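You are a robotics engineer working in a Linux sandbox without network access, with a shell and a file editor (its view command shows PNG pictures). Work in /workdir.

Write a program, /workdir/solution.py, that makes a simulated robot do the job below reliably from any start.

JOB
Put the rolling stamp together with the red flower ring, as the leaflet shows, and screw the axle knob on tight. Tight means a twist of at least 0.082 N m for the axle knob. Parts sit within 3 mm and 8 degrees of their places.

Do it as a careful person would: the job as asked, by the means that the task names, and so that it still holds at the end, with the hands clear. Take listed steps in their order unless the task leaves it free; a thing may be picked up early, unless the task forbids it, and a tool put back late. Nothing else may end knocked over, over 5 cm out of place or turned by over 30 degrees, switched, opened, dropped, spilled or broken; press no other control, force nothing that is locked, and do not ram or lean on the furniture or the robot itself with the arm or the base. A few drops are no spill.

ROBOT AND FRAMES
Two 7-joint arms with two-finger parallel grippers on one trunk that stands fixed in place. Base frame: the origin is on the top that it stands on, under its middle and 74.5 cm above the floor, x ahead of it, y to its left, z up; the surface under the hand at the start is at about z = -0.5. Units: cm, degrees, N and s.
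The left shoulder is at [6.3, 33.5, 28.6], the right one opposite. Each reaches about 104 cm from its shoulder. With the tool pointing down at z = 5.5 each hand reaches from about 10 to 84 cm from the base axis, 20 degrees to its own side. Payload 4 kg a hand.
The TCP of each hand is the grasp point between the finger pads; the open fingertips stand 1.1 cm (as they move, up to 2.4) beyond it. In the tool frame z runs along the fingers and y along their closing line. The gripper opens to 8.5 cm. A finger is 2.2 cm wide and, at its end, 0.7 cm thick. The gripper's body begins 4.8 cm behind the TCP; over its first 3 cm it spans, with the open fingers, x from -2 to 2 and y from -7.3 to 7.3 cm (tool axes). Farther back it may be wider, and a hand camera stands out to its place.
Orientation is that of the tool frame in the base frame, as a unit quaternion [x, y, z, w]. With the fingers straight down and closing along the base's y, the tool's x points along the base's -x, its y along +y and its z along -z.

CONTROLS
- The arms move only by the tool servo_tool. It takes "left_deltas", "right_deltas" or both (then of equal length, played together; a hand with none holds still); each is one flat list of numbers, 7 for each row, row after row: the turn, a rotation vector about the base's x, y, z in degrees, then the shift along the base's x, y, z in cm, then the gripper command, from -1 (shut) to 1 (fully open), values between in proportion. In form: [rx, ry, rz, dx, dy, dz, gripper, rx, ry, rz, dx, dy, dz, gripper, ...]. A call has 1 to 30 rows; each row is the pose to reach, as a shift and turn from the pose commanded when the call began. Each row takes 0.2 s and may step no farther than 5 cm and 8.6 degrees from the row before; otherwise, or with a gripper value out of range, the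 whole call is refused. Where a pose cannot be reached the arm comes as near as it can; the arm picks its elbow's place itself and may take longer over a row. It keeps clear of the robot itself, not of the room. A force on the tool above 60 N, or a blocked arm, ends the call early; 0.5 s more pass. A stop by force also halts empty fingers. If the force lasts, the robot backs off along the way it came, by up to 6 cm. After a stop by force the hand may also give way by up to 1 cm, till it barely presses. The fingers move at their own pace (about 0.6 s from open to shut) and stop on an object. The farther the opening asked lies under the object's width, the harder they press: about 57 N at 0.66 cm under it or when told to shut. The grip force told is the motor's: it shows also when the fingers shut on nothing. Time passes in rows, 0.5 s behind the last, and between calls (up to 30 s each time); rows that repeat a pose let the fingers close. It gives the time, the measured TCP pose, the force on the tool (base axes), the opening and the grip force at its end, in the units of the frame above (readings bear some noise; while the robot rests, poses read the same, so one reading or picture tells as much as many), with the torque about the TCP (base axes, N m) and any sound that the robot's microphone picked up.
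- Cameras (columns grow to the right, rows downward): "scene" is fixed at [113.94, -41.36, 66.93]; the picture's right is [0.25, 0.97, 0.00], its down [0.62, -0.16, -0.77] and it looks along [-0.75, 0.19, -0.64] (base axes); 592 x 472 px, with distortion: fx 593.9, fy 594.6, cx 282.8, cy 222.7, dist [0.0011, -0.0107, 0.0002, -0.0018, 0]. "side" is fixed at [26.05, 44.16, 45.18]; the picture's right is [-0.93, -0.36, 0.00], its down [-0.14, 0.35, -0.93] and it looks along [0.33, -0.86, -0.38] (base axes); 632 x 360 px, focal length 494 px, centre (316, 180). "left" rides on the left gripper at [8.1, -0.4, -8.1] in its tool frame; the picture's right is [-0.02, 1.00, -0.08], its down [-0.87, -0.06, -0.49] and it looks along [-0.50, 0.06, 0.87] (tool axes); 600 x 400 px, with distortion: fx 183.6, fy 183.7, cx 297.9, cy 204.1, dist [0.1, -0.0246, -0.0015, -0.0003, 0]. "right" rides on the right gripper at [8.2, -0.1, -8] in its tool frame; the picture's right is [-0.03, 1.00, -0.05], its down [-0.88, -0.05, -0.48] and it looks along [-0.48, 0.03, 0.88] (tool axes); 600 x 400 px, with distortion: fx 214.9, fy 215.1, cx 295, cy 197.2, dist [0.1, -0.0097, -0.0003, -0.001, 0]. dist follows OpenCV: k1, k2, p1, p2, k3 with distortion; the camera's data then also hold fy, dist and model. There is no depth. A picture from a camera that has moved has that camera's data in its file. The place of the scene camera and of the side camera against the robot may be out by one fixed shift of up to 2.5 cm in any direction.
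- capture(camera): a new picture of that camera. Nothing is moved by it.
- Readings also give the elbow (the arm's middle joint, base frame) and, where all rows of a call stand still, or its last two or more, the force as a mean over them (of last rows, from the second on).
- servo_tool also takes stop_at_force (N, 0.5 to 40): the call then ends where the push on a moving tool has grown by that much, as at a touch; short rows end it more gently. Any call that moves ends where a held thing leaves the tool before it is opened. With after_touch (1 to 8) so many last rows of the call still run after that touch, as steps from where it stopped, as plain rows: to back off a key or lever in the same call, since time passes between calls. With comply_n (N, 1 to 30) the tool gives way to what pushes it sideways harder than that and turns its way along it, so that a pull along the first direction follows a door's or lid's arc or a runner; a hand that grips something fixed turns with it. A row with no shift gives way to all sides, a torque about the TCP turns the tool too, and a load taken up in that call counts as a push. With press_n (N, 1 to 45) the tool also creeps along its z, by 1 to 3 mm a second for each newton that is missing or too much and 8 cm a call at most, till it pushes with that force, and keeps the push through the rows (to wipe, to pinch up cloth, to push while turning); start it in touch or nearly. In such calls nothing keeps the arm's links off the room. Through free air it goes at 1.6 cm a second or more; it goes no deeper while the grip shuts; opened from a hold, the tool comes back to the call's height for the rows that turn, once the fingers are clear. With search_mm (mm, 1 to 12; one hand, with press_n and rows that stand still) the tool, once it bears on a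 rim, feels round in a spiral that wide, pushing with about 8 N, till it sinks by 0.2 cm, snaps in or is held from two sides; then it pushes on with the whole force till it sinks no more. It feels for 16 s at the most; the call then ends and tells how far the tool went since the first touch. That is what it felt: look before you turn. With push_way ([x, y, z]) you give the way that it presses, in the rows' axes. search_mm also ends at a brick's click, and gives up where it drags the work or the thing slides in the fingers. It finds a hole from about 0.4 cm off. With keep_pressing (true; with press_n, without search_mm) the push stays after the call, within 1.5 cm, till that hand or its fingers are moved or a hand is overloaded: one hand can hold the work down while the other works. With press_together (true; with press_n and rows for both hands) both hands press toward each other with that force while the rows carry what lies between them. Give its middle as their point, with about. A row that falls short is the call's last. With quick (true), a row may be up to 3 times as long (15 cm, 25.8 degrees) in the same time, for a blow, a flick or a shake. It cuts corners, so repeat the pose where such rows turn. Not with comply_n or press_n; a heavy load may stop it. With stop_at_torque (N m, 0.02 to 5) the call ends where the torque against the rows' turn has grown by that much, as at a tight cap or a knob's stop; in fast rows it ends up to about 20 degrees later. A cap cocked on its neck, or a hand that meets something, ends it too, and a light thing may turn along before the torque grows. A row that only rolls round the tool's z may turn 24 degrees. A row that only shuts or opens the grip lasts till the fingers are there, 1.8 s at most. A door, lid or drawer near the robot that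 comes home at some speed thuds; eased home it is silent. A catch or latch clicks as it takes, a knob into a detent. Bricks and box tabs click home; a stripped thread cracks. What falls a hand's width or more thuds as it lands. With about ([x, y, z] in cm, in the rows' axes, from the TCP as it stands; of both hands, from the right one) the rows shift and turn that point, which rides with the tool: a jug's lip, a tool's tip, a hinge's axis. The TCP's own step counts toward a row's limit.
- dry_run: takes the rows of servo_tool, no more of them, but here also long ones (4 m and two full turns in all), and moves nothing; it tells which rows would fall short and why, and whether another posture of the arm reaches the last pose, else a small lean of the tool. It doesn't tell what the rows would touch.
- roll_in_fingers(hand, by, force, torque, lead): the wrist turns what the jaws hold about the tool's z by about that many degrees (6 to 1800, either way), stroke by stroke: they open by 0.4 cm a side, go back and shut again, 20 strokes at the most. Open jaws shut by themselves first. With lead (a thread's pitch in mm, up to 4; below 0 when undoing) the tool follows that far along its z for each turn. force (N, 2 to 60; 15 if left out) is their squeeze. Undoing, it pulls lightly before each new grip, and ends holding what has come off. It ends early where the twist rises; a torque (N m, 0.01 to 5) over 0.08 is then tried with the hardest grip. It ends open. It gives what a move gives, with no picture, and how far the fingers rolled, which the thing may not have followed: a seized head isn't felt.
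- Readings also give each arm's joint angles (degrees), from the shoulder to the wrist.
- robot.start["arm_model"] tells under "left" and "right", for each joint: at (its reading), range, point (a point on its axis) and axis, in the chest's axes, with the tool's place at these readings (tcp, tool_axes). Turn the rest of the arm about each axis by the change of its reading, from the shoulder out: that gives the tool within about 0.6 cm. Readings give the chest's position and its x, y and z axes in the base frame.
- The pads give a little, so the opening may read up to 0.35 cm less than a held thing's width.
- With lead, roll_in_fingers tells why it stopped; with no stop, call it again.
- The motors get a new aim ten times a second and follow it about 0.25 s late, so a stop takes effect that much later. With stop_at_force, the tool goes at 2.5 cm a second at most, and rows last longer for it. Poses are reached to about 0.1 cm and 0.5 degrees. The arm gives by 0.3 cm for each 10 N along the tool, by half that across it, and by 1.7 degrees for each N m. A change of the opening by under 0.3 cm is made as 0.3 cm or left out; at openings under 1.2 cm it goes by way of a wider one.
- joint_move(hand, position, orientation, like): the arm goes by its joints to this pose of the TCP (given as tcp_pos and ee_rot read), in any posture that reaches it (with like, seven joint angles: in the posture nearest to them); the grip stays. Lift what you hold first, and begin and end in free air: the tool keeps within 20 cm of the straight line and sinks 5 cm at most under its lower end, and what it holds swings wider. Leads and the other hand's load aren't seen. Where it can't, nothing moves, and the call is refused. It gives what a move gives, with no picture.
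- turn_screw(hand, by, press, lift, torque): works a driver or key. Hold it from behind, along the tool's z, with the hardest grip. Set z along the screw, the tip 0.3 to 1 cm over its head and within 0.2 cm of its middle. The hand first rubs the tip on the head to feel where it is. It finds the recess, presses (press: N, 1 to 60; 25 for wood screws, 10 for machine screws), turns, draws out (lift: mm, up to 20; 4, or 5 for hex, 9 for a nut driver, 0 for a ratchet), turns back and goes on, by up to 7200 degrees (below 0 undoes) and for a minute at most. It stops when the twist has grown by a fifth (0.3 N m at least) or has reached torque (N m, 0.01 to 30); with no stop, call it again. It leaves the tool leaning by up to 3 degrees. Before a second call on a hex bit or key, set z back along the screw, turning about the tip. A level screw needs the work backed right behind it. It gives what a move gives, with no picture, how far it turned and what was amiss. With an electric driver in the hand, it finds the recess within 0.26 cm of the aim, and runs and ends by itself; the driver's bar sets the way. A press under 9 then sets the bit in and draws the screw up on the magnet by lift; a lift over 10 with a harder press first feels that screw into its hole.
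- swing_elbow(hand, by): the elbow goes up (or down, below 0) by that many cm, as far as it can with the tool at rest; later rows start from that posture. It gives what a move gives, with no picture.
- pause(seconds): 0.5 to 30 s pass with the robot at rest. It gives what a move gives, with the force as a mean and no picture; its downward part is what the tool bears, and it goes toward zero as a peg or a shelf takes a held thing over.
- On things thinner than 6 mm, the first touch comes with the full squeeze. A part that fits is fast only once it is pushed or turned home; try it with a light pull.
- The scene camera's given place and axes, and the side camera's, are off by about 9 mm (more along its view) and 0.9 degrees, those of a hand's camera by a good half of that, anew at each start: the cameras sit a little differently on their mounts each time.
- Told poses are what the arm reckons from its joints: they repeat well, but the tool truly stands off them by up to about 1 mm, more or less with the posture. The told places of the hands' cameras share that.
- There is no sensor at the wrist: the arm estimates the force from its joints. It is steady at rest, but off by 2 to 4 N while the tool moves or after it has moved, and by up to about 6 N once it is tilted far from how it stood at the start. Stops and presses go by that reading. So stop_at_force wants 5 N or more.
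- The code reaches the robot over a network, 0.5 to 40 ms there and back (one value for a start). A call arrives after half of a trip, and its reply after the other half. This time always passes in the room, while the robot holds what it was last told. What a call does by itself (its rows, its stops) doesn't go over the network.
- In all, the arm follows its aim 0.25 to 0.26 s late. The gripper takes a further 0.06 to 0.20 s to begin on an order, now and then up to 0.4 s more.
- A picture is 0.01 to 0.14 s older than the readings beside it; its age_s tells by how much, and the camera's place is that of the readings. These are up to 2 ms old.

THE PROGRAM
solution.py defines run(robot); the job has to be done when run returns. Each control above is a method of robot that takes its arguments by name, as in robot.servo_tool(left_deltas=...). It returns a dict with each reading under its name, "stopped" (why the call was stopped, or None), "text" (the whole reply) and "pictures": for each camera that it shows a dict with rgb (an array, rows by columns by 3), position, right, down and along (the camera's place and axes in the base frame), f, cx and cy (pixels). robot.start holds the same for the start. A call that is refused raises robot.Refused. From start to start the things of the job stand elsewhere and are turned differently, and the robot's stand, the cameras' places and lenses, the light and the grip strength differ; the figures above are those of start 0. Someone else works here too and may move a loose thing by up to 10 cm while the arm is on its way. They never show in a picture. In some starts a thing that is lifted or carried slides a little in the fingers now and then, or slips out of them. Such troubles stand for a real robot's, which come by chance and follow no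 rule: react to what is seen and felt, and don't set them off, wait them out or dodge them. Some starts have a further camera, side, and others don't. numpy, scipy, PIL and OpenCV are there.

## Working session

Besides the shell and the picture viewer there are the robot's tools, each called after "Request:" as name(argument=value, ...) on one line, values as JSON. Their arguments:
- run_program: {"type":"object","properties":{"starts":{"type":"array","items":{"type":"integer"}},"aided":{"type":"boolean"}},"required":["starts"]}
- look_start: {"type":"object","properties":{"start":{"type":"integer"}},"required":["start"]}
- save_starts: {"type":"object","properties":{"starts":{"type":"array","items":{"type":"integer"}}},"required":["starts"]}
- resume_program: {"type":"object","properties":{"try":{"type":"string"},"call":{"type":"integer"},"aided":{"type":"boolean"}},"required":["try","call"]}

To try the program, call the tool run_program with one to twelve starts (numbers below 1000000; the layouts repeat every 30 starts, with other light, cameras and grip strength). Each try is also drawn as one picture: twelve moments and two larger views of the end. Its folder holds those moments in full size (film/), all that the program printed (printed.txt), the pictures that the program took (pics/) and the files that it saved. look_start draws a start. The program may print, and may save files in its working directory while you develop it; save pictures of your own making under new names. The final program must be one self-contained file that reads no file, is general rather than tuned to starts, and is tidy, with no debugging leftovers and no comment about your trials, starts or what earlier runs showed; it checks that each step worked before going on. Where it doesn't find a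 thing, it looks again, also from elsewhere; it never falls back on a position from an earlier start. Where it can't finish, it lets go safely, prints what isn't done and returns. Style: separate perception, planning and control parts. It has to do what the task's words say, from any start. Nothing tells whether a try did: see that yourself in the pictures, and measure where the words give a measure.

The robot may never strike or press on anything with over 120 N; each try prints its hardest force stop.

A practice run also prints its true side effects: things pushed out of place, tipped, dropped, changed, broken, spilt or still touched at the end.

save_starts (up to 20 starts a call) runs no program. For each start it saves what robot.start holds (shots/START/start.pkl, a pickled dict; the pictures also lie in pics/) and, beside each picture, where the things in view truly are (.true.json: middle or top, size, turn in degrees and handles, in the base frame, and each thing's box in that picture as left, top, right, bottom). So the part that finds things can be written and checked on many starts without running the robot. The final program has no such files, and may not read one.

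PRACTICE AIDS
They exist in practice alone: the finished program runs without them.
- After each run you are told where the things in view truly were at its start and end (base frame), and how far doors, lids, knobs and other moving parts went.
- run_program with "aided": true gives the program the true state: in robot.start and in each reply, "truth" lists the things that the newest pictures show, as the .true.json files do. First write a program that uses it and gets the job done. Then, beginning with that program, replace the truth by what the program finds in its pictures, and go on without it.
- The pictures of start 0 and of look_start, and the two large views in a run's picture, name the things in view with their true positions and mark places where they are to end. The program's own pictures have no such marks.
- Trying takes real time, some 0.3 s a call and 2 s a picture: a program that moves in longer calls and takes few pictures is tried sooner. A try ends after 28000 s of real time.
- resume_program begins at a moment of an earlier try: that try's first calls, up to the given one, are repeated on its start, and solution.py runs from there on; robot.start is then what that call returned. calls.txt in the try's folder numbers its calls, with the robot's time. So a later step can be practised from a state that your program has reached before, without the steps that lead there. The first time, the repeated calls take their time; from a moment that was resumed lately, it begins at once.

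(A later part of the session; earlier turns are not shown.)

```bash
cd /workdir && cat src/h_job.py
```

```text
# ======================================================================================
# Control: the job
# ======================================================================================

SURVEY = (  # where along the board to look, and the swing and tilt of the hand for it
    (22, -50, 20), (22, 50, -10), (8, 70, 0), (8, 0, 30), (-8, 0, -20), (-8, -70, 0), (-22, -40, -10), (-22, 50, 20))
TAP_OFFSETS = [np.zeros(3)] * 2 + [*circle(0.06, 6), *circle(0.12, 10), *circle(0.19, 14), *circle(0.27, 18)]
SEAT_TOLERANCE = 0.3
SLIDE = 2.0     # how far a part may have slid down and still be in the fingers
TIGHT = 0.2     # well over the twist asked for, as the arm feels it only roughly
TRY_TURN = 30   # the twist rises and falls as the fingers slide round a tight knob: this far it peaks once


class Job:
    """The worker finds, fetches and mounts the parts; the helper holds the handle for the knob."""

    def __init__(self, robot):
        self.robot = robot
        self.worker, self.helper = Arm(robot, 'left'), Arm(robot, 'right')
        self.scene = None
        self.overviews = []
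        self.leaflet_doubt = 5.0
        self.part = self.held = None    # what the worker holds, and its place in the tool's frame
        self.held_mark = None           # where its outline lay in the picture when it was taken
        self.holding_handle = False

    def attempt(self, step, *arguments, tries=8):
        for remaining in reversed(range(tries)):
            try:
                return step(*arguments)
            except Trouble as trouble:
                self.let_go()
                if not remaining:
                    raise
                print(f'{trouble}; trying again')

    @property
    def floor(self):
        return self.scene.board.at[2]

    # ---- moving and looking ------------------------------------------------------------

    def still_things(self, *left_out):
        trunk = [(0, 0, 8, 100)] + [(*arm.limb.shoulder[:2], 4.6, 20) for arm in (self.worker, self.helper)]
        scene = self.scene
        return Obstacles(self.floor, np.array(trunk + scene.posts(*left_out)), scene.leaflet, self.leaflet_doubt)

    def obstacles(self, arm, *left_out):
        other = self.helper if arm is self.worker else self.worker
        return self.still_things(*left_out).beside(other.limb, other.pose, other.opening)

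    def load(self, slide=0.0):
        """Points on what the worker holds, in the tool's frame."""
        if not self.part:
            return np.zeros((0, 3))
        points = self.held.out(self.scene.shape(self.part).rim_points())
        return np.r_[points, points + slide * UP]

    def way_to(self, arm, goal, lowest=9.5, slide=0.0):
        return route(arm.limb, arm.pose, goal, self.obstacles(arm), arm.opening, self.load(slide), lowest)

    def travel(self, arm, goal, lowest=9.5, slide=0.0):
        arm.lift_elbow()
        poses = self.way_to(arm, goal, lowest, slide)
        if poses is None:
            raise Trouble(f'the {arm.side} hand has no clear way')
        if not arm.follow(poses, settle=2):
            raise Trouble(f"the {arm.side} hand did not arrive ({arm.reading['stopped']})")

    def look_from(self, pose):
        """The worker's view from a pose; it checks what is held and what has been moved."""
        self.travel(self.worker, pose, self.held.at[2] + 4 if self.part else 9.5)
        view = self.worker.look()
        if self.part:
            self.check_hold(view)
            view.hide(view.tool.out(self.load()))
        self.scene.track(view)
        return view

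    def look_round(self, sights, spot):
        """Views of points, each with a wish for the hand's swing and tilt."""
        worker, views = self.worker, []
        for point, *wish in sights:
            pose = plan_look(worker.limb, point, spot, wish, self.obstacles(worker), worker.opening)
            if pose and self.way_to(worker, pose):
                views.append(self.look_from(pose))
        return views

    # ---- finding the things ------------------------------------------------------------

    def find_table(self):
        """Find the board and the leaflet roughly; the arm nearer to the board becomes the worker."""
        arms = self.worker, self.helper
        views = [View(self.robot.start['pictures']['scene'])]
        for swing in (0, 20, -20):
            for arm in arms:
                arm.reset_posture(arm.limb.raised(arm.limb.rest.heading + swing, 50, 25))
                views.append(arm.look())
            board, score = find_board(views)
            if score > 0.28:
                self.scene = Scene(board, find_leaflet(board, views))
                self.worker, self.helper = sorted(arms, key=lambda arm: arm.limb.distance(board.at))
                self.helper.limb.rest = plan_rest(self.helper.limb, self.scene)
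                self.helper.go(self.helper.limb.rest)
                self.overviews = views[1:]
                return
        raise Trouble('the board with the parts was not found')

    def survey(self):
        """Find all things, the board's height and how the worker's camera sits."""
        scene = self.scene
        views = self.look_round([(scene.board.out((x, 0, 0)), *wish) for x, *wish in SURVEY], (2, 0, 16))
        if len(views) < 3:
            raise Trouble('the board cannot be looked at from enough sides')
        scene.take_stock(views, self.worker.mount)
        scene.leaflet, self.leaflet_doubt = find_leaflet(scene.board, self.overviews + views), 1.5

    def find_again(self, part):
        """Look for a part round where it was last, then for all loose things over the whole board."""
        scene = self.scene
        last = Frame.level((*scene.places.get(part, self.worker.pose).at[:2], self.floor))
        views = self.look_round([(last.at, swing, 10) for swing in (-70, 0, 70)], (4, 0, 16))
        if part in scene.refind([part], Plan(last, (16, 16), 0.15), views):
            return
        spots = scene.board.out([(x, y, 0) for x in (24, 0, -24) for y in (-9, 9)])
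        views = self.look_round([(spot, 0, 20) for spot in spots], (4, 0, 16))
        loose = [thing for thing in LOOSE_THINGS if thing not in scene.stacked]
        if part not in scene.refind(loose, Plan(scene.board, BOARD_HALF + 20, 0.15), views):
            raise Trouble(f'the {part.name} was not found')

    # ---- taking and putting down -------------------------------------------------------

    def choose_grip(self, part):
        """The best grip on a part to which the worker has a clear way, and the opening of the jaws before it."""
        worker, place, obstacles = self.worker, self.scene.places[part], self.obstacles(self.worker)
        for grip in grips(worker.limb, part, place, self.scene, self.obstacles(worker, part)):
            stops = worker.pose, *looks_before(grip, part, place, self.floor)
            opening = opening_for(part, place, grip)
            if all(route(worker.limb, *leg, obstacles, opening) for leg in zip(stops, stops[1:])):
                return grip, opening
        raise Trouble(f'the {part.name} is out of reach')

    def locate(self, part):
        """Look at a part till the hand is over it and it is where it was expected; returns the grip."""
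        scene, worker = self.scene, self.worker
        for _ in range(5):
            expected = scene.places[part]
            grip, worker.opening = self.choose_grip(part)
            views = [self.look_from(pose) for pose in looks_before(grip, part, expected, self.floor)]
            if scene.places[part] is not expected:
                continue
            place = scene.measure(part, views)
            if place is None:
                self.find_again(part)
                continue
            scene.places[part] = place
            ends = (0, 0, 0), (part.along, 0, 0)
            if (norm(place.out(ends) - expected.out(ends)).max() < 0.8
                    and angle_between(place.axes[:, 2], expected.axes[:, 2]) < 7):
                heading = grip.heading + (wrap(place.yaw - expected.yaw) if part is HANDLE else 0)
                return gripping(part, place, heading, grip.tilt, scene)[0]
        raise Trouble(f'the {part.name} is not where it is seen')

    def take(self, part):
        worker, scene = self.worker, self.scene
        grip = self.locate(part)
        if not (worker.go(grip.shifted(1.5 * UP), step=1.5, settle=0)
                and worker.go(grip, step=0.4, settle=2, stop_at_force=8)):
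            raise Trouble(f'the fingers met something beside the {part.name}')
        worker.close_on(part)
        self.part, self.held = part, worker.tool.inverse() @ squared_up(part, scene.places.pop(part), grip)
        if part is not HANDLE:
            self.held = self.held.shifted((0, -self.held.at[1], 0))
            self.held_mark = self.held_outline(worker.look(), 0.3)

    def held_outline(self, view, search):
        """How many pixels the held part, as the fingers squash it, lies off its place in the picture."""
        squash = np.diag([1, min(1, (self.worker.width + 0.1) / self.part.width), 1])
        place = view.tool @ Frame(self.held.at, squash @ self.held.axes)
        return match(self.part.shape, place, view, search, least=0.3)[0]

    def check_hold(self, view):
        if not self.worker.holds:
            raise Trouble(f'the {self.part.name} is no longer in the fingers')
        if self.part is not HANDLE and norm(self.held_outline(view, 1.0) - self.held_mark) > 4.0:
            raise Trouble(f'the {self.part.name} has slid in the fingers')

    def put_down(self, poses):
        """Stand what the worker holds on the board, at the first of these poses that it has a clear way to."""
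        worker, part = self.worker, self.part
        for pose in poses:
            approach = pose.shifted((SLIDE + 1) * UP), pose.at[2] - self.floor + 4, SLIDE
            if self.way_to(worker, *approach):
                break
        else:
            raise Trouble(f'there is no fit place for the {part.name}')
        self.travel(worker, *approach)
        if not worker.go(pose, step=0.3, stop_at_force=6):
            worker.go(pose, step=0.3, stop_at_force=6)      # the force is too rough to trust one stop
        place = worker.tool @ self.held
        self.scene.places[part] = Frame.level((*place.at[:2], self.scene.ground(place.at)), place.yaw)
        self.release()

    def release(self):
        """Open and lift the worker's hand."""
        worker = self.worker
        width = max(worker.width, self.part.width if self.part else 0)
        worker.set_jaws(max(worker.opening, min(width + 1.1, WIDE_OPEN)))
        self.part = self.held = None
        worker.rise(self.floor + 12)

    def lay_down(self):
        self.put_down(plan_lay_down(self.worker.limb, self.part, self.held, self.scene, self.obstacles(self.worker)))

    def take_upright(self, part):
        """Take a part so that its axis lies along the fingers, standing it elsewhere first if need be."""
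        for _ in range(3):
            self.take(part)
            if angle_between(self.held.axes[:, 2], -UP) < 3 and self.worker.pose.tilt == 0:
                return
            self.lay_down()
        raise Trouble(f'the {part.name} cannot be taken from straight above')

    def let_go(self):
        """Empty both hands without harm, after a step went wrong."""
        worker = self.worker
        if self.part and worker.holds:
            try:
                worker.rise(min(worker.pose.at[2] + SLIDE + 1, self.floor + 14))
                return self.lay_down()
            except Trouble:
                worker.go(worker.pose.at_height(self.floor), step=0.4, stop_at_force=6)
        if self.scene:
            self.release()
        if self.holding_handle:
            self.travel(worker, worker.limb.rest)
            self.free_handle()

    # ---- the handle --------------------------------------------------------------------

    def station(self):
        """The plan for working on the handle, which is first moved if both arms can't reach it."""
        scene, limbs = self.scene, (self.worker.limb, self.helper.limb)
        for _ in range(3):
            if HANDLE not in scene.places:
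                self.find_again(HANDLE)
            station = plan_station(*limbs, scene.places[HANDLE], scene, self.still_things(HANDLE))
            if station:
                return station
            self.take(HANDLE)
            self.put_down(plan_relocation(*limbs, self.worker.pose, self.held, scene, self.still_things()))
        raise Trouble('there is no place where both hands reach the handle')

    def measure_axle(self, station):
        """The handle's place, as exactly as the camera gives it from straight above."""
        handle = self.scene.measure_axle(self.look_from(over_axle(station.handle, station.heading)))
        if handle is None:
            self.find_again(HANDLE)
            raise Trouble('the handle is not where it was')
        self.note_handle(handle, station)
        return handle

    def note_handle(self, handle, station):
        self.scene.places[HANDLE] = handle
        ends = (0, 0, 0), (HANDLE_END.along, 0, 0)
        if norm(handle.out(ends) - station.handle.out(ends)).max() > 1.5:
            raise Trouble('the handle has been moved')

    def hold_handle(self, station):
        self.worker.opening = KNOB.width + 1.0
        helper, handle = self.helper, self.measure_axle(station)
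        heading = station.hold.heading + wrap(handle.yaw - station.handle.yaw)
        hold, _ = gripping(HANDLE_END, handle, heading, station.hold.tilt, self.scene)
        helper.opening, self.holding_handle = HOLD_OPENING, True
        self.travel(helper, backed_off(station.hold))
        if not helper.go(hold, step=1.0, stop_at_force=9):
            raise Trouble('the fingers met something beside the handle')
        helper.close_on(HANDLE_END)

    def free_handle(self):
        helper = self.helper
        if helper.pose.at[2] < self.floor + 8:
            helper.set_jaws(HOLD_OPENING)
            helper.go(backed_off(helper.pose), step=1.5)
        self.travel(helper, helper.limb.rest)
        self.holding_handle = False

    # ---- assembling --------------------------------------------------------------------

    def ease_ring(self, pose):
        """Lower the squashed ring to a pose, and open the jaws step by step till it is round again."""
        worker, reach = self.worker, fingertip_reach(self.worker.width)
        worker.go(pose, step=0.4, stop_at_force=8)
        for opening in np.arange(RING.width - 0.55, worker.opening + 0.1, -0.4)[::-1]:
            worker.set_jaws(opening)
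        self.held = self.held.shifted((fingertip_reach(worker.width) - reach) * UP)

    def thread_on(self, station):
        """Tap the held part on the axle (the ring on the drum) till it goes over it, and lower it to its seat."""
        worker, part, handle = self.worker, self.part, self.measure_axle(station)

        def foot_at(height, offset=0.0):
            return Pose.placing(self.held.at, handle.at + offset + height * UP, station.heading)

        self.look_from(foot_at(AXLE_TOP + 1.2))
        if part is KNOB:
            worker.go(foot_at(AXLE_TOP - 0.2), step=0.12, stop_at_force=6)
            return
        entry = AXLE_TOP
        if part is RING:
            entry = DRUM.seat + DRUM.shape.height
            self.ease_ring(foot_at(entry + 0.2))
        for offset in TAP_OFFSETS:
            above, below = foot_at(entry + 0.3, offset), foot_at(entry - 0.55, offset)
            worker.go(above, step=0.4, stop_at_force=9)
            if worker.go(below, step=0.12, stop_at_force=6) and worker.tool.at[2] < below.at[2] + 0.2:
                worker.go(foot_at(part.seat + 0.05, offset), step=0.3, stop_at_force=7)
                return
            if worker.tool.at[2] > above.at[2] + 0.2:
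                break
        worker.go(foot_at(AXLE_TOP + 1.2), step=1.0)
        raise Trouble(f'the {part.name} does not go on')

    def sits(self, part):
        """Whether the fingertips feel the top of the topmost part at its height; they push it down if need be."""
        worker, station = self.worker, self.station()
        handle, top = self.measure_axle(station), self.scene.stacked[part] + part.shape.height
        worker.opening = max(2 * part.shape.tubes[-1][1] + 0.3, 1.4)
        tips = fingertip_reach(worker.opening) * UP
        on_top = Pose.placing(tips, handle.at + top * UP, station.heading)
        clear = on_top.shifted((AXLE_TOP + 2.5 - top) * UP)
        self.travel(worker, clear)
        for force in (8, 14, 8, 25, 8):
            worker.go(clear, step=1.5)
            worker.go(on_top.shifted(-0.7 * UP), step=0.3, stop_at_force=force)
            gap = worker.tool.at[2] - on_top.at[2]
            if gap < SEAT_TOLERANCE and force == 8:
                break
        worker.rise(self.floor + 12)
        return abs(gap) < SEAT_TOLERANCE

    def mount(self, part):
        """Put a part on the axle; one that has slipped from the fingers is first sought there."""
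        scene = self.scene
        if part in scene.places:
            station = self.station()
            self.take_upright(part)
            self.thread_on(station)
            self.release()
        scene.stacked[part] = AXLE_TOP if part is KNOB else part.seat
        if not self.sits(part):
            del scene.stacked[part]
            self.find_again(part)
            raise Trouble(f'the {part.name} is not on the axle')

    def knob_grip(self, heading):
        foot = self.scene.places[HANDLE].at + max(self.scene.stacked[KNOB], KNOB.seat) * UP
        return Pose.placing((fingertip_reach(KNOB.width) + KNOB.tips) * UP, foot, heading)

    def reach_knob(self, station):
        """Look where the knob is, and bring the open fingers round it."""
        worker = self.worker
        self.measure_axle(station)
        grip = self.knob_grip(station.heading)
        self.travel(worker, grip.shifted(2.5 * UP))
        if not worker.go(grip, step=0.4, stop_at_force=8):
            raise Trouble('the fingers met something beside the axle knob')

    def turn_knob(self, first, last, squeeze):
        """One stroke between two headings, following the thread down; tells whether the knob held against it."""
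        worker = self.worker
        start = self.knob_grip(worker.pose.heading)
        worker.follow([start, *straight(start, self.knob_grip(first), turn_step=16)])
        worker.lift_elbow()
        worker.close_on(replace(KNOB, squeeze=squeeze))
        worker.go(self.knob_grip(last), stop_at_torque=2 * TIGHT)
        stopped, gripped = 'torque' in (worker.reading['stopped'] or ''), worker.twist
        self.scene.stacked[KNOB] -= (first - worker.pose.heading) / 360 * THREAD_PITCH
        worker.set_jaws(KNOB.width + 1.0)
        twist = gripped - worker.twist
        worker.lift_elbow()
        return stopped or twist >= TIGHT

    def screw_home(self, station):
        """Turn the knob till it holds, and holds again when it is taken anew and tried."""
        stacked = self.scene.stacked
        try_from = max(station.heading, station.stroke[1] + TRY_TURN)
        for _ in range(20):
            self.reach_knob(station)
            if stacked[KNOB] < KNOB.seat + 0.3 and self.turn_knob(try_from, try_from - TRY_TURN, 0.5):
                return
            while not self.turn_knob(*station.stroke, 0.3) and stacked[KNOB] > KNOB.seat:
                pass
            self.worker.rise(self.floor + 12)
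        raise Trouble('the axle knob does not come tight')

    def tighten_knob(self):
        station = self.station()
        self.hold_handle(station)
        self.screw_home(station)
        self.worker.rise(self.floor + 12)
        self.travel(self.worker, over_axle(station.handle, station.heading))
        self.free_handle()
        if not self.sits(KNOB):
            raise Trouble('the axle knob sticks before it is home')
        print('The stamp is put together and its axle knob is tight.')


def run(robot):
    job = Job(robot)
    steps = [('finding the board', job.find_table), ('finding the parts', job.survey),
             *((f'putting on the {part.name}', job.mount, part) for part in ASSEMBLY_ORDER),
             ('screwing the axle knob tight', job.tighten_knob)]
    try:
        while steps:
            job.attempt(*steps[0][1:])
            steps.pop(0)
    except Trouble as trouble:
        print(f'{trouble}. Not done: {", ".join(step[0] for step in steps)}.')
    if job.scene:
        with contextlib.suppress(Trouble):
            job.travel(job.worker, job.worker.limb.rest)
```

```bash
cd /workdir && cat src/a_head.py src/b_things.py src/c_vision.py
```

```text
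"""Put the rolling stamp together with the red flower ring and screw its axle knob tight.

Units are cm, degrees, N and N m, in the robot's base frame unless said otherwise.
The parts of this file: things (what is known of them), perception, planning, control, the job.
"""
import contextlib
import copy
import itertools
from dataclasses import dataclass, field, replace

import cv2
import numpy as np
from scipy.ndimage import map_coordinates
from scipy.optimize import least_squares
from scipy.spatial.transform import Rotation

UP = np.array([0.0, 0.0, 1.0])


class Trouble(Exception):
    """A step did not work out."""


def vec(*values):
    return np.array(values, float)


def norm(v):
    return np.linalg.norm(v, axis=-1)


def way(angle):
    """The level unit vector at this angle from the x axis."""
    return vec(np.cos(np.radians(angle)), np.sin(np.radians(angle)), 0)


def bearing(v):
    return np.degrees(np.arctan2(v[1], v[0]))


def wrap(angle):
    return (angle + 180) % 360 - 180


def circle(radius, count=48):
    angles = np.linspace(0, 2 * np.pi, count, endpoint=False)
    return radius * np.stack([np.cos(angles), np.sin(angles), 0 * angles], -1)


def turn(rotation_vector):
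    return cv2.Rodrigues(np.radians(np.asarray(rotation_vector, float)))[0]


def turn_vector(matrix):
    return Rotation.from_matrix(matrix).as_rotvec(degrees=True)


def angle_between(a, b):
    return np.degrees(np.arccos(np.clip(a @ b / norm(a) / norm(b), -1, 1)))


@dataclass(frozen=True)
class Frame:
    """The place of a rigid thing: its origin, and its axes as columns."""
    at: np.ndarray
    axes: np.ndarray = field(default_factory=lambda: np.eye(3))

    @staticmethod
    def level(at, yaw=0.0):
        return Frame(np.array(at, float), turn(yaw * UP))

    @property
    def yaw(self):
        return bearing(self.axes[:, 0])

    @property
    def tilt(self):
        return angle_between(self.axes[:, 2], UP)

    def out(self, points):
        return np.asarray(points) @ self.axes.T + self.at

    def into(self, points):
        return (np.asarray(points) - self.at) @ self.axes

    def shifted(self, by):
        return Frame(self.at + by, self.axes)

    def inverse(self):
        return Frame(-self.at @ self.axes, self.axes.T)

    def __matmul__(self, other):
        return Frame(self.out(other.at), self.axes @ other.axes)


# ======================================================================================
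# Things
# ======================================================================================

@dataclass(frozen=True)
class Shape:
    """A body in its own frame (z up from the middle of its foot).

    tubes: (outer radius, bore radius, bottom, top), round about z.
    bars: (x from, x to, half width, bottom, top, corner radius), along x.
    sheets: (half length, half width) of a flat top at z = 0.
    """
    tubes: tuple = ()
    bars: tuple = ()
    sheets: tuple = ()

    @property
    def radius(self):
        return max(tube[0] for tube in self.tubes)

    @property
    def height(self):
        return max((tube[3] for tube in self.tubes), default=0.0)

    def raised(self, by):
        return Shape(tuple((r, bore, z0 + by, z1 + by) for r, bore, z0, z1 in self.tubes))

    def __add__(self, other):
        return Shape(self.tubes + other.tubes, self.bars + other.bars)

    def rim_points(self):
        """Points round the outside of its tubes and bars."""
        return np.vstack([circle(r, 12) + z * UP for r, _, *heights in self.tubes for z in heights]
                         + [list(itertools.product(np.linspace(x0, x1, 7), (-half, half), (z0, z1)))
                            for x0, x1, half, z0, z1, _ in self.bars])


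@dataclass(frozen=True)
class Part:
    name: str
    shape: Shape
    tint: tuple             # of its top: log red and log blue over green, log brightness, their spread
    seat: float = 0.0       # height of its foot above the handle's when it is in place
    width: float = 0.0      # where the fingers take it
    tips: float = 0.0       # height of the fingertips above its foot
    squeeze: float = 0.0    # how far under its width the jaws are set
    give: float = 0.0       # how much farther they may have to go, if it is soft
    along: float = 0.0      # how far from its axis, along x, it is taken

    @property
    def opening(self):
        """Of the jaws that come down round it."""
        return self.width + 1.6


AXLE_RADIUS, AXLE_TOP, THREAD_PITCH = 0.4, 6.65, 0.125
AXLE_FACE = Shape(((0.32, 0, AXLE_TOP - 0.05, AXLE_TOP),))
HANDLE = Part('handle', Shape(((2.2, 0, 0, 0.5), (AXLE_RADIUS, 0, 0.5, AXLE_TOP)),
                              ((1.9, 6.5, 1.1, 0, 0.5, 0.0), (6.5, 17.5, 1.4, 0, 3.2, 0.6))),
              tint=(-0.44, -0.04, 4.75, 1.1), width=2.8, tips=0.7, squeeze=0.6, along=9.5)
SPACER = Part('spacer', Shape(((1.06, 0.46, 0, 1.0),)),
              tint=(0.17, -0.56, 4.9, 1.4), seat=0.5, width=2.12, tips=0.27, squeeze=0.45)
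DRUM = Part('drum', Shape(((2.43, 0, 0, 0.4), (2.1, 0.43, 0.4, 3.1))),
            tint=(0.17, -0.29, 5.1, 0.95), seat=1.5, width=4.2, tips=1.4, squeeze=0.45)
RING = Part('flower ring', Shape(((2.65, 2.15, 0, 2.6),)),
            tint=(0.63, -0.15, 4.75, 1.25), seat=1.9, width=5.3, tips=0.6, squeeze=0.95, give=2.25)
DISC = Part('side disc', Shape(((2.44, 0, 0, 0.3), (1.1, 0.43, 0.3, 1.2))),
            tint=(0.02, -0.06, 5.45, 0.9), seat=4.6, width=2.2, tips=0.5, squeeze=0.45)
KNOB = Part('axle knob', Shape(((1.4, 0.4, 0, 1.3),)),
            tint=(0.02, -0.04, 4.4, 0.95), seat=5.85, width=2.8, tips=0.3, squeeze=0.45)
SPARE_RING = Part('dot ring', RING.shape, tint=(0.0, -0.03, 5.0, 0.9))
ASSEMBLY_ORDER = (SPACER, DRUM, RING, DISC, KNOB)
LOOSE_THINGS = (HANDLE, SPARE_RING, *ASSEMBLY_ORDER)
TINT_SPREAD = vec(0.22, 0.33, 0.58)

BOARD_HALF, BOARD_THICKNESS = vec(27.5, 13.0), 0.7
BOARD = Shape(sheets=(tuple(BOARD_HALF),))
LEAFLET_HALF_WIDTH, LEAFLET_LENGTH, LEAFLET_LEAN, LEAFLET_DEPTH = 21.0, 30.0, 28.0, 19.3
LEAFLET_PRINT = (   # dark spots on its face: cm to the right of its middle, and up from its foot
    (-19.3, 25.8), (-9.4, 25.8), (0.6, 25.8), (10.6, 25.8), (-19.3, 12.6), (-9.4, 12.6), (-1.7, 12.7),
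    (18.4, 26.0), (-15, 19.2), (-13, 19.6), (-11.5, 19.9), (-5, 20.8), (5, 20.3), (14, 21), (16, 21),
    (-16.5, 2.0), (-13.5, 2.0), (-5.1, 7.7), (1.8, 6.8), (5, 7.3), (7, 7.6), (8.7, 7.9), (11.7, 6.6),
    (15, 6.6), (17, 6.6), (18.8, 6.6))


def posts(shape, place):
    """A thing as upright posts (x, y, radius, top)."""
    if place.tilt > 30:
        return [(*place.out(shape.height / 2 * UP)[:2], shape.radius + 0.6, place.at[2] + shape.radius + 0.5)]
    result = [(*place.at[:2], r, place.at[2] + top + r * np.sin(np.radians(place.tilt)))
              for r, _, _, top in shape.tubes]
    for x0, x1, half, _, top, _ in shape.bars:
        result += [(*place.out((x, 0, 0))[:2], half, place.at[2] + top)
                   for x in np.linspace(x0 + 1, x1 - 1, int(x1 - x0))]
    return result


def fingertip_reach(opening):
    """How far the fingertips stand beyond the TCP; they swing on links of 5.7 cm."""
    return np.sqrt(5.7 ** 2 - ((opening - 1.3) / 2) ** 2) - 3.27


# ======================================================================================
# Perception: pictures, outlines and fits
# ======================================================================================

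def nearest(image, pixels):
    index = np.rint(pixels).astype(int)
    return image[np.clip(index[..., 1], 0, image.shape[0] - 1), np.clip(index[..., 0], 0, image.shape[1] - 1)]


def blur(image, pixels):
    return cv2.GaussianBlur(image, (0, 0), pixels)


class Mount:
    """How a camera truly sits against its told place: a turn and a shift in its own axes."""

    def __init__(self):
        self.error = np.zeros(6)


class View:
    """A picture with its camera, and a map of the direction and distinctness of its edges."""

    def __init__(self, picture, mount=None, tool=None, opening=None):
        u, _, v = np.linalg.svd(np.array([picture['right'], picture['down'], picture['along']]).T)
        self.told = Frame(np.array(picture['position'], float), u @ v)
        self.focal = vec(picture['f'], picture.get('fy', picture['f']))
        self.centre = vec(picture['cx'], picture['cy'])
        self.distortion = picture.get('dist', np.zeros(5))
        self.mount = mount or Mount()
        self.tool = tool
        self.doubt = 2.5 if tool is None else 0.9   # how far off, in cm, it may place a thing
        self.rgb = blur(np.asarray(picture['rgb'], np.float32), 0.7)
        self.tones = np.log(self.rgb + 25)
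        self.edges = self._edge_map()
        self.clear = np.ones(self.rgb.shape[:2], np.uint8)
        self.clear[:3] = self.clear[-3:] = self.clear[:, :3] = self.clear[:, -3:] = 0
        if tool is not None:
            self._mask_fingers(opening)

    @property
    def camera(self):
        return self.told @ Frame(self.mount.error[3:], turn(self.mount.error[:3]))

    def project(self, points):
        """Pixels of these points; far outside the picture for those the lens does not cover."""
        local = self.camera.into(points)
        depth = np.maximum(local[..., 2], 1e-3)
        x, y = local[..., 0] / depth, local[..., 1] / depth
        k1, k2, p1, p2, k3 = self.distortion
        r2 = np.minimum(x * x + y * y, 3.5)
        gain = 1 + r2 * (k1 + r2 * (k2 + r2 * k3))
        bent = np.stack([x * gain + 2 * p1 * x * y + p2 * (r2 + 2 * x * x),
                         y * gain + 2 * p2 * x * y + p1 * (r2 + 2 * y * y)], -1)
        return np.clip(bent * self.focal + self.centre, -5000, 5000)

    def normals(self, points, tangents):
        """Pixels of these edge points, and the unit normals of the edges there."""
        pixels = self.project(points)
        along = self.project(points + 0.02 * tangents) - pixels
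        along /= norm(along)[..., None] + 1e-9
        return pixels, along[..., ::-1] * (1, -1)

    def scale(self, point):
        """Pixels for each cm at this point."""
        return self.focal[0] / max(self.camera.into(point)[2], 1.0)

    def sees(self, pixels):
        return nearest(self.clear, pixels) > 0

    def hide(self, points):
        """Leave out of all searches what lies within these points."""
        cv2.fillConvexPoly(self.clear, cv2.convexHull(np.rint(self.project(points)).astype(np.int32)), 0)

    def colours(self, pixels):
        return np.stack([map_coordinates(self.rgb[..., channel], [pixels[..., 1], pixels[..., 0]],
                                         order=1, mode='nearest') for channel in range(3)], -1)

    def edge_support(self, pixels, normals):
        """1 on a distinct edge with this normal, -1 on one across it, 0 where there is none."""
        edges = nearest(self.edges, pixels)
        nx, ny = normals[..., 0], normals[..., 1]
        return edges[..., 0] * (nx * nx - ny * ny) + edges[..., 1] * 2 * nx * ny

    def _edge_map(self):
        gx, gy = cv2.Scharr(self.tones, -1, 1, 0) / 32, cv2.Scharr(self.tones, -1, 0, 1) / 32
        xx, yy, xy = (gx * gx).sum(2), (gy * gy).sum(2), (gx * gy).sum(2)
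        energy = xx + yy
        floor = max(4 * np.median(energy), 0.012 ** 2)
        divisor = np.maximum(energy, 0.6 * cv2.dilate(energy, np.ones((3, 3)))) + floor
        return np.dstack([xx - yy, 2 * xy]) / divisor[..., None]

    def _mask_fingers(self, opening):
        tip, inner = fingertip_reach(opening), opening / 2
        pad = ((-1.2, 1.2), (inner - 0.05, inner + 0.85), (tip - 3.8, tip + 0.1))
        link = ((-1.5, 1.5), (inner - 0.4, inner + 3.3), (tip - 6.5, tip - 3.4))
        knuckle = ((-2.0, 2.0), (0.0, 7.5), (-8.0, -6.0))
        for box, side in itertools.product((pad, link, knuckle), (1, -1)):
            corners = np.array(list(itertools.product(*(np.linspace(*span, 4) for span in box))))
            self.hide(self.tool.out(corners * (1, side, 1)))


def inside(shape, points):
    """Which of these points, given in the shape's frame, lie in its material."""
    x, y, z = np.moveaxis(points, -1, 0)
    radial = np.hypot(x, y)
    result = np.zeros(z.shape, bool)
    for radius, bore, z0, z1 in shape.tubes:
        result |= (radial < radius - 0.02) & (radial > bore + 0.02) & (z > z0) & (z < z1 - 0.02)
    for x0, x1, half, z0, z1, corner in shape.bars:
        beyond = np.stack([abs(x - (x0 + x1) / 2) - (x1 - x0) / 2, abs(y) - half,
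                           abs(z - (z0 + z1) / 2) - (z1 - z0) / 2], -1) + corner + 0.05
        result |= norm(np.maximum(beyond, 0)) <= corner
    return result


def segments(*ends, step=1.0):
    """Points and tangents along straight lines, each given by its two ends."""
    lines = [np.linspace(a, b, int(norm(vec(*b) - a) / step) + 1) for a, b in ends]
    tangents = [np.broadcast_to((line[-1] - line[0]) / norm(line[-1] - line[0]), line.shape) for line in lines]
    return np.concatenate(lines), np.concatenate(tangents)


def rectangle(half, step):
    corners = [(*(vec(*half) * signs), 0) for signs in ((1, 1), (-1, 1), (-1, -1), (1, -1))]
    return segments(*zip(corners, corners[1:] + corners[:1]), step=step)


def tube_edges(tube, eye, scale):
    """The edges of a tube that face the eye, each as (points, tangents, outward directions)."""
    radius, bore, z0, z1 = tube
    off_axis = norm(eye[:2])
    wall_pixels = scale * (z1 - z0) * off_axis / norm(eye - z1 * UP)
    facing, averted = (z1, z0) if eye[2] > (z0 + z1) / 2 else (z0, z1)
    for r, z, kind in ((radius, facing, 'rim'), (radius, averted, 'foot'), (bore, facing, 'bore')):
        angles = np.linspace(0, 2 * np.pi, int(min(max(2.5 * r * scale, 16), 72)), endpoint=False)
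        outward = np.stack([np.cos(angles), np.sin(angles), 0 * angles], -1)
        wall_seen = outward @ eye > radius
        keep = {'rim': ~wall_seen | (wall_pixels > 4), 'foot': wall_seen,
                'bore': np.full(len(angles), bore > 0)}[kind]
        yield r * outward[keep] + z * UP, np.cross(UP, outward[keep]), outward[keep], kind == 'bore'
    if off_axis > radius and wall_pixels > 4:
        heights = np.linspace(z0, z1, int(min(wall_pixels / 2.5, 20)) + 2)[1:-1, None]
        for side in (1, -1):
            outward = way(bearing(eye) + side * np.degrees(np.arccos(radius / off_axis)))
            ones = np.ones_like(heights)
            yield radius * outward + heights * UP, ones * UP, ones * outward, False


def bar_edges(bar, eye):
    """The two long edges of a bar as the eye sees them."""
    x0, x1, half, z0, z1, corner = bar
    angles = np.radians(np.arange(5, 360, 10))
    outward = np.stack([0 * angles, np.cos(angles), np.sin(angles)], -1)
    section = (np.sign(outward) * (0, half - corner, (z1 - z0) / 2 - corner) + corner * outward
               + (z0 + z1) / 2 * UP)
    sight = np.arctan2(section[:, 1] - eye[1], eye[2] - section[:, 2])
    steps = np.arange(x0 + corner + 0.4, x1 - corner, 0.4)[:, None]
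    ones = np.ones_like(steps)
    for k in (sight.argmin(), sight.argmax()):
        sideways = vec(0, np.sign(section[k, 1]), 0)
        yield section[k] + steps * (1, 0, 0), ones * (1, 0, 0), ones * sideways, False


def sheet_edges(half, eye):
    """The edges of a flat top whose side faces are hidden from the eye."""
    points, tangents = rectangle(half, 1.0)
    outward = np.cross(tangents, UP)
    keep = ((eye - points) * outward).sum(1) < 0
    yield points[keep], tangents[keep], outward[keep], False


@dataclass
class Outline:
    """Points on the edges of a shape that a view shows, in the shape's frame."""
    points: np.ndarray
    tangents: np.ndarray
    outward: np.ndarray
    group: np.ndarray       # edges of one group grow or shrink together

    @staticmethod
    def of(shape, place, view):
        eye = place.into(view.camera.at)
        scale = view.scale(place.out(shape.height / 2 * UP))
        solids = ([tube_edges(tube, eye, scale) for tube in shape.tubes]
                  + [bar_edges(bar, eye) for bar in shape.bars]
                  + [sheet_edges(half, eye) for half in shape.sheets])
        edges = [(points, tangents, outward, np.full(len(points), 2 * k + is_bore))
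                 for k, solid in enumerate(solids) for points, tangents, outward, is_bore in solid]
        whole = Outline(*(np.concatenate(column) for column in zip(*edges)))
        rays = (eye - whole.points) / norm(eye - whole.points)[:, None]
        marched = whole.points[:, None] + np.arange(0.08, 9, 0.12)[:, None] * rays[:, None]
        return whole.only(~inside(shape, marched).any(1))

    def only(self, keep):
        return Outline(self.points[keep], self.tangents[keep], self.outward[keep], self.group[keep])

    def seen(self, place, view):
        return view.normals(place.out(self.points), self.tangents @ place.axes.T)


def support(shape, place, view, least=0.5):
    """How well the picture's edges bear out the shape at this place, from about 0 to 1."""
    pixels, normals = Outline.of(shape, place, view).seen(place, view)
    seen = view.sees(pixels)
    return (view.edge_support(pixels, normals) * seen).sum() / max(seen.sum(), least * len(seen), 1)


def best_shift(view, pixels, normals, reach):
    """The shift in the picture, up to reach pixels, that lays an outline best on its edges."""
    steps = np.arange(-int(reach), int(reach) + 1)
    shifts = np.stack(np.meshgrid(steps, steps), -1)
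    moved = pixels + shifts[:, :, None]
    score = (view.edge_support(moved, normals) * view.sees(moved)).mean(-1)
    score = blur(score, 0.7) - 0.05 * (norm(shifts) / max(reach, 1)) ** 2
    return shifts.reshape(-1, 2)[score.argmax()]


def find_edges(view, pixels, normals, reach):
    """The nearby edge along each normal: its pixel, and its weight (0 where there is none)."""
    steps = np.arange(-reach - 0.75, reach + 0.76, 0.25)
    profile = view.colours(pixels[:, None] + steps[:, None] * normals[:, None])
    slope, steps = norm(profile[:, 6:] - profile[:, :-6]) / 1.5, steps[3:-3]
    peaks = (slope[:, 1:-1] >= slope[:, :-2]) & (slope[:, 1:-1] > slope[:, 2:])
    best = (peaks * slope[:, 1:-1] * np.exp(-(steps[1:-1] / reach) ** 2)).argmax(1) + 1
    before, top, after = (slope[np.arange(len(best)), best + k] for k in (-1, 0, 1))
    offset = steps[best] + 0.125 * np.clip((after - before) / (2 * top - before - after + 1e-6), -1, 1)
    found = pixels + offset[:, None] * normals
    aligned = np.clip(view.edge_support(found, normals) * 1.5, 0, 1)
    return found, peaks.any(1) * view.sees(found) * aligned * top / np.hypot(top, 5.0)


def match(shape, place, view, search, least=0.7):
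    """The shift in pixels that lays a shape's outline on the picture's edges, and its support there.

    The support is None where the picture shows less than the least share of the outline.
    """
    pixels, normals = Outline.of(shape, place, view).seen(place, view)
    if view.sees(pixels).mean() < least:
        return np.zeros(2), None
    shift = best_shift(view, pixels, normals, min(search * view.scale(place.at), 35))
    found, weight = find_edges(view, pixels + shift, normals, 2.0)
    gaps = ((found - pixels - shift) * normals).sum(1)
    shift = shift + np.linalg.lstsq(weight[:, None] * normals, weight * gaps, rcond=1e-3)[0]
    return shift, view.edge_support(pixels + shift, normals)[view.sees(pixels + shift)].mean()


def calibrate(mount, places, views, search):
    """Correct a camera's mount till its views agree on where the parts stand; returns their places."""
    marks = []
    for (k, (part, place)), view in itertools.product(enumerate(places.items()), views):
        shift, borne_out = match(part.shape, place, view, search)
        if (borne_out or 0) > 0.45:
            middle = place.out((4, 0, 1.5) if part is HANDLE else part.shape.height * 0.75 * UP)
            marks.append((k, view, middle, view.project(middle) + shift))

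    def misfit(state):
        mount.error, moves = state[:6], state[6:].reshape(-1, 3)
        errors = np.ravel([view.project(middle + moves[k]) - pixel for k, view, middle, pixel in marks]) / 0.5
        return np.r_[errors, state[:6] / 0.6, moves.ravel()]

    state = np.r_[mount.error, np.zeros(3 * len(places))]
    for loss in ('soft_l1', 'cauchy'):
        state = least_squares(misfit, state, loss=loss, f_scale=1.5, max_nfev=25).x
    mount.error = state[:6]
    return {part: place.shifted(move) for (part, place), move in zip(places.items(), state[6:].reshape(-1, 3))}


def fit(shape, place, views, slack, search=1.2):
    """Move a shape till its outlines lie on the edges of all views.

    slack: the spread of the first guess along and about the axes of the base (3 shifts, 3 turns).
    search: how far off, in cm, an outline is sought in each picture.
    Returns the place, and the support for it in the worst of the views.
    """
    groups = 2 * len(shape.tubes + shape.bars + shape.sheets)
    spread = np.r_[slack, [0.04] * groups]
    state = np.zeros(len(spread))

    def apply(state):
        values = state * spread
        return Frame(place.at + values[:3], turn(values[3:6]) @ place.axes), values[6:]

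    def model(outline, moved, growth):
        return moved.out(outline.points + growth[outline.group, None] * outline.outward)

    def misfit(state):
        moved, growth = apply(state)
        errors = np.concatenate([
            ((view.project(model(outline, moved, growth)) - found) * normals).sum(1) * weight
            for view, outline, found, normals, weight in matches]) / noise
        return np.r_[np.sign(errors) * np.sqrt(np.log1p(errors ** 2)), state]

    for shift_reach, edge_reach, noise in ((search, 0, 3.0), (0.2, 2.5, 1.0), (0, 2.0, 0.6), (0, 1.5, 0.5)):
        moved, growth = apply(state)
        matches = []
        for view in views:
            outline = Outline.of(shape, moved, view)
            found, normals = view.normals(model(outline, moved, growth), outline.tangents @ moved.axes.T)
            weight = view.sees(found)
            if shift_reach:
                reach = min(shift_reach * view.scale(moved.at), 35)
                found = found + best_shift(view, found, normals, reach)
            if edge_reach:
                found, weight = find_edges(view, found, normals, edge_reach)
            matches.append((view, outline, found, normals, weight))
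        state = least_squares(misfit, state, method='lm', max_nfev=8 * len(state)).x
    moved, _ = apply(state)
    return moved, min(support(shape, moved, view) for view in views)
```

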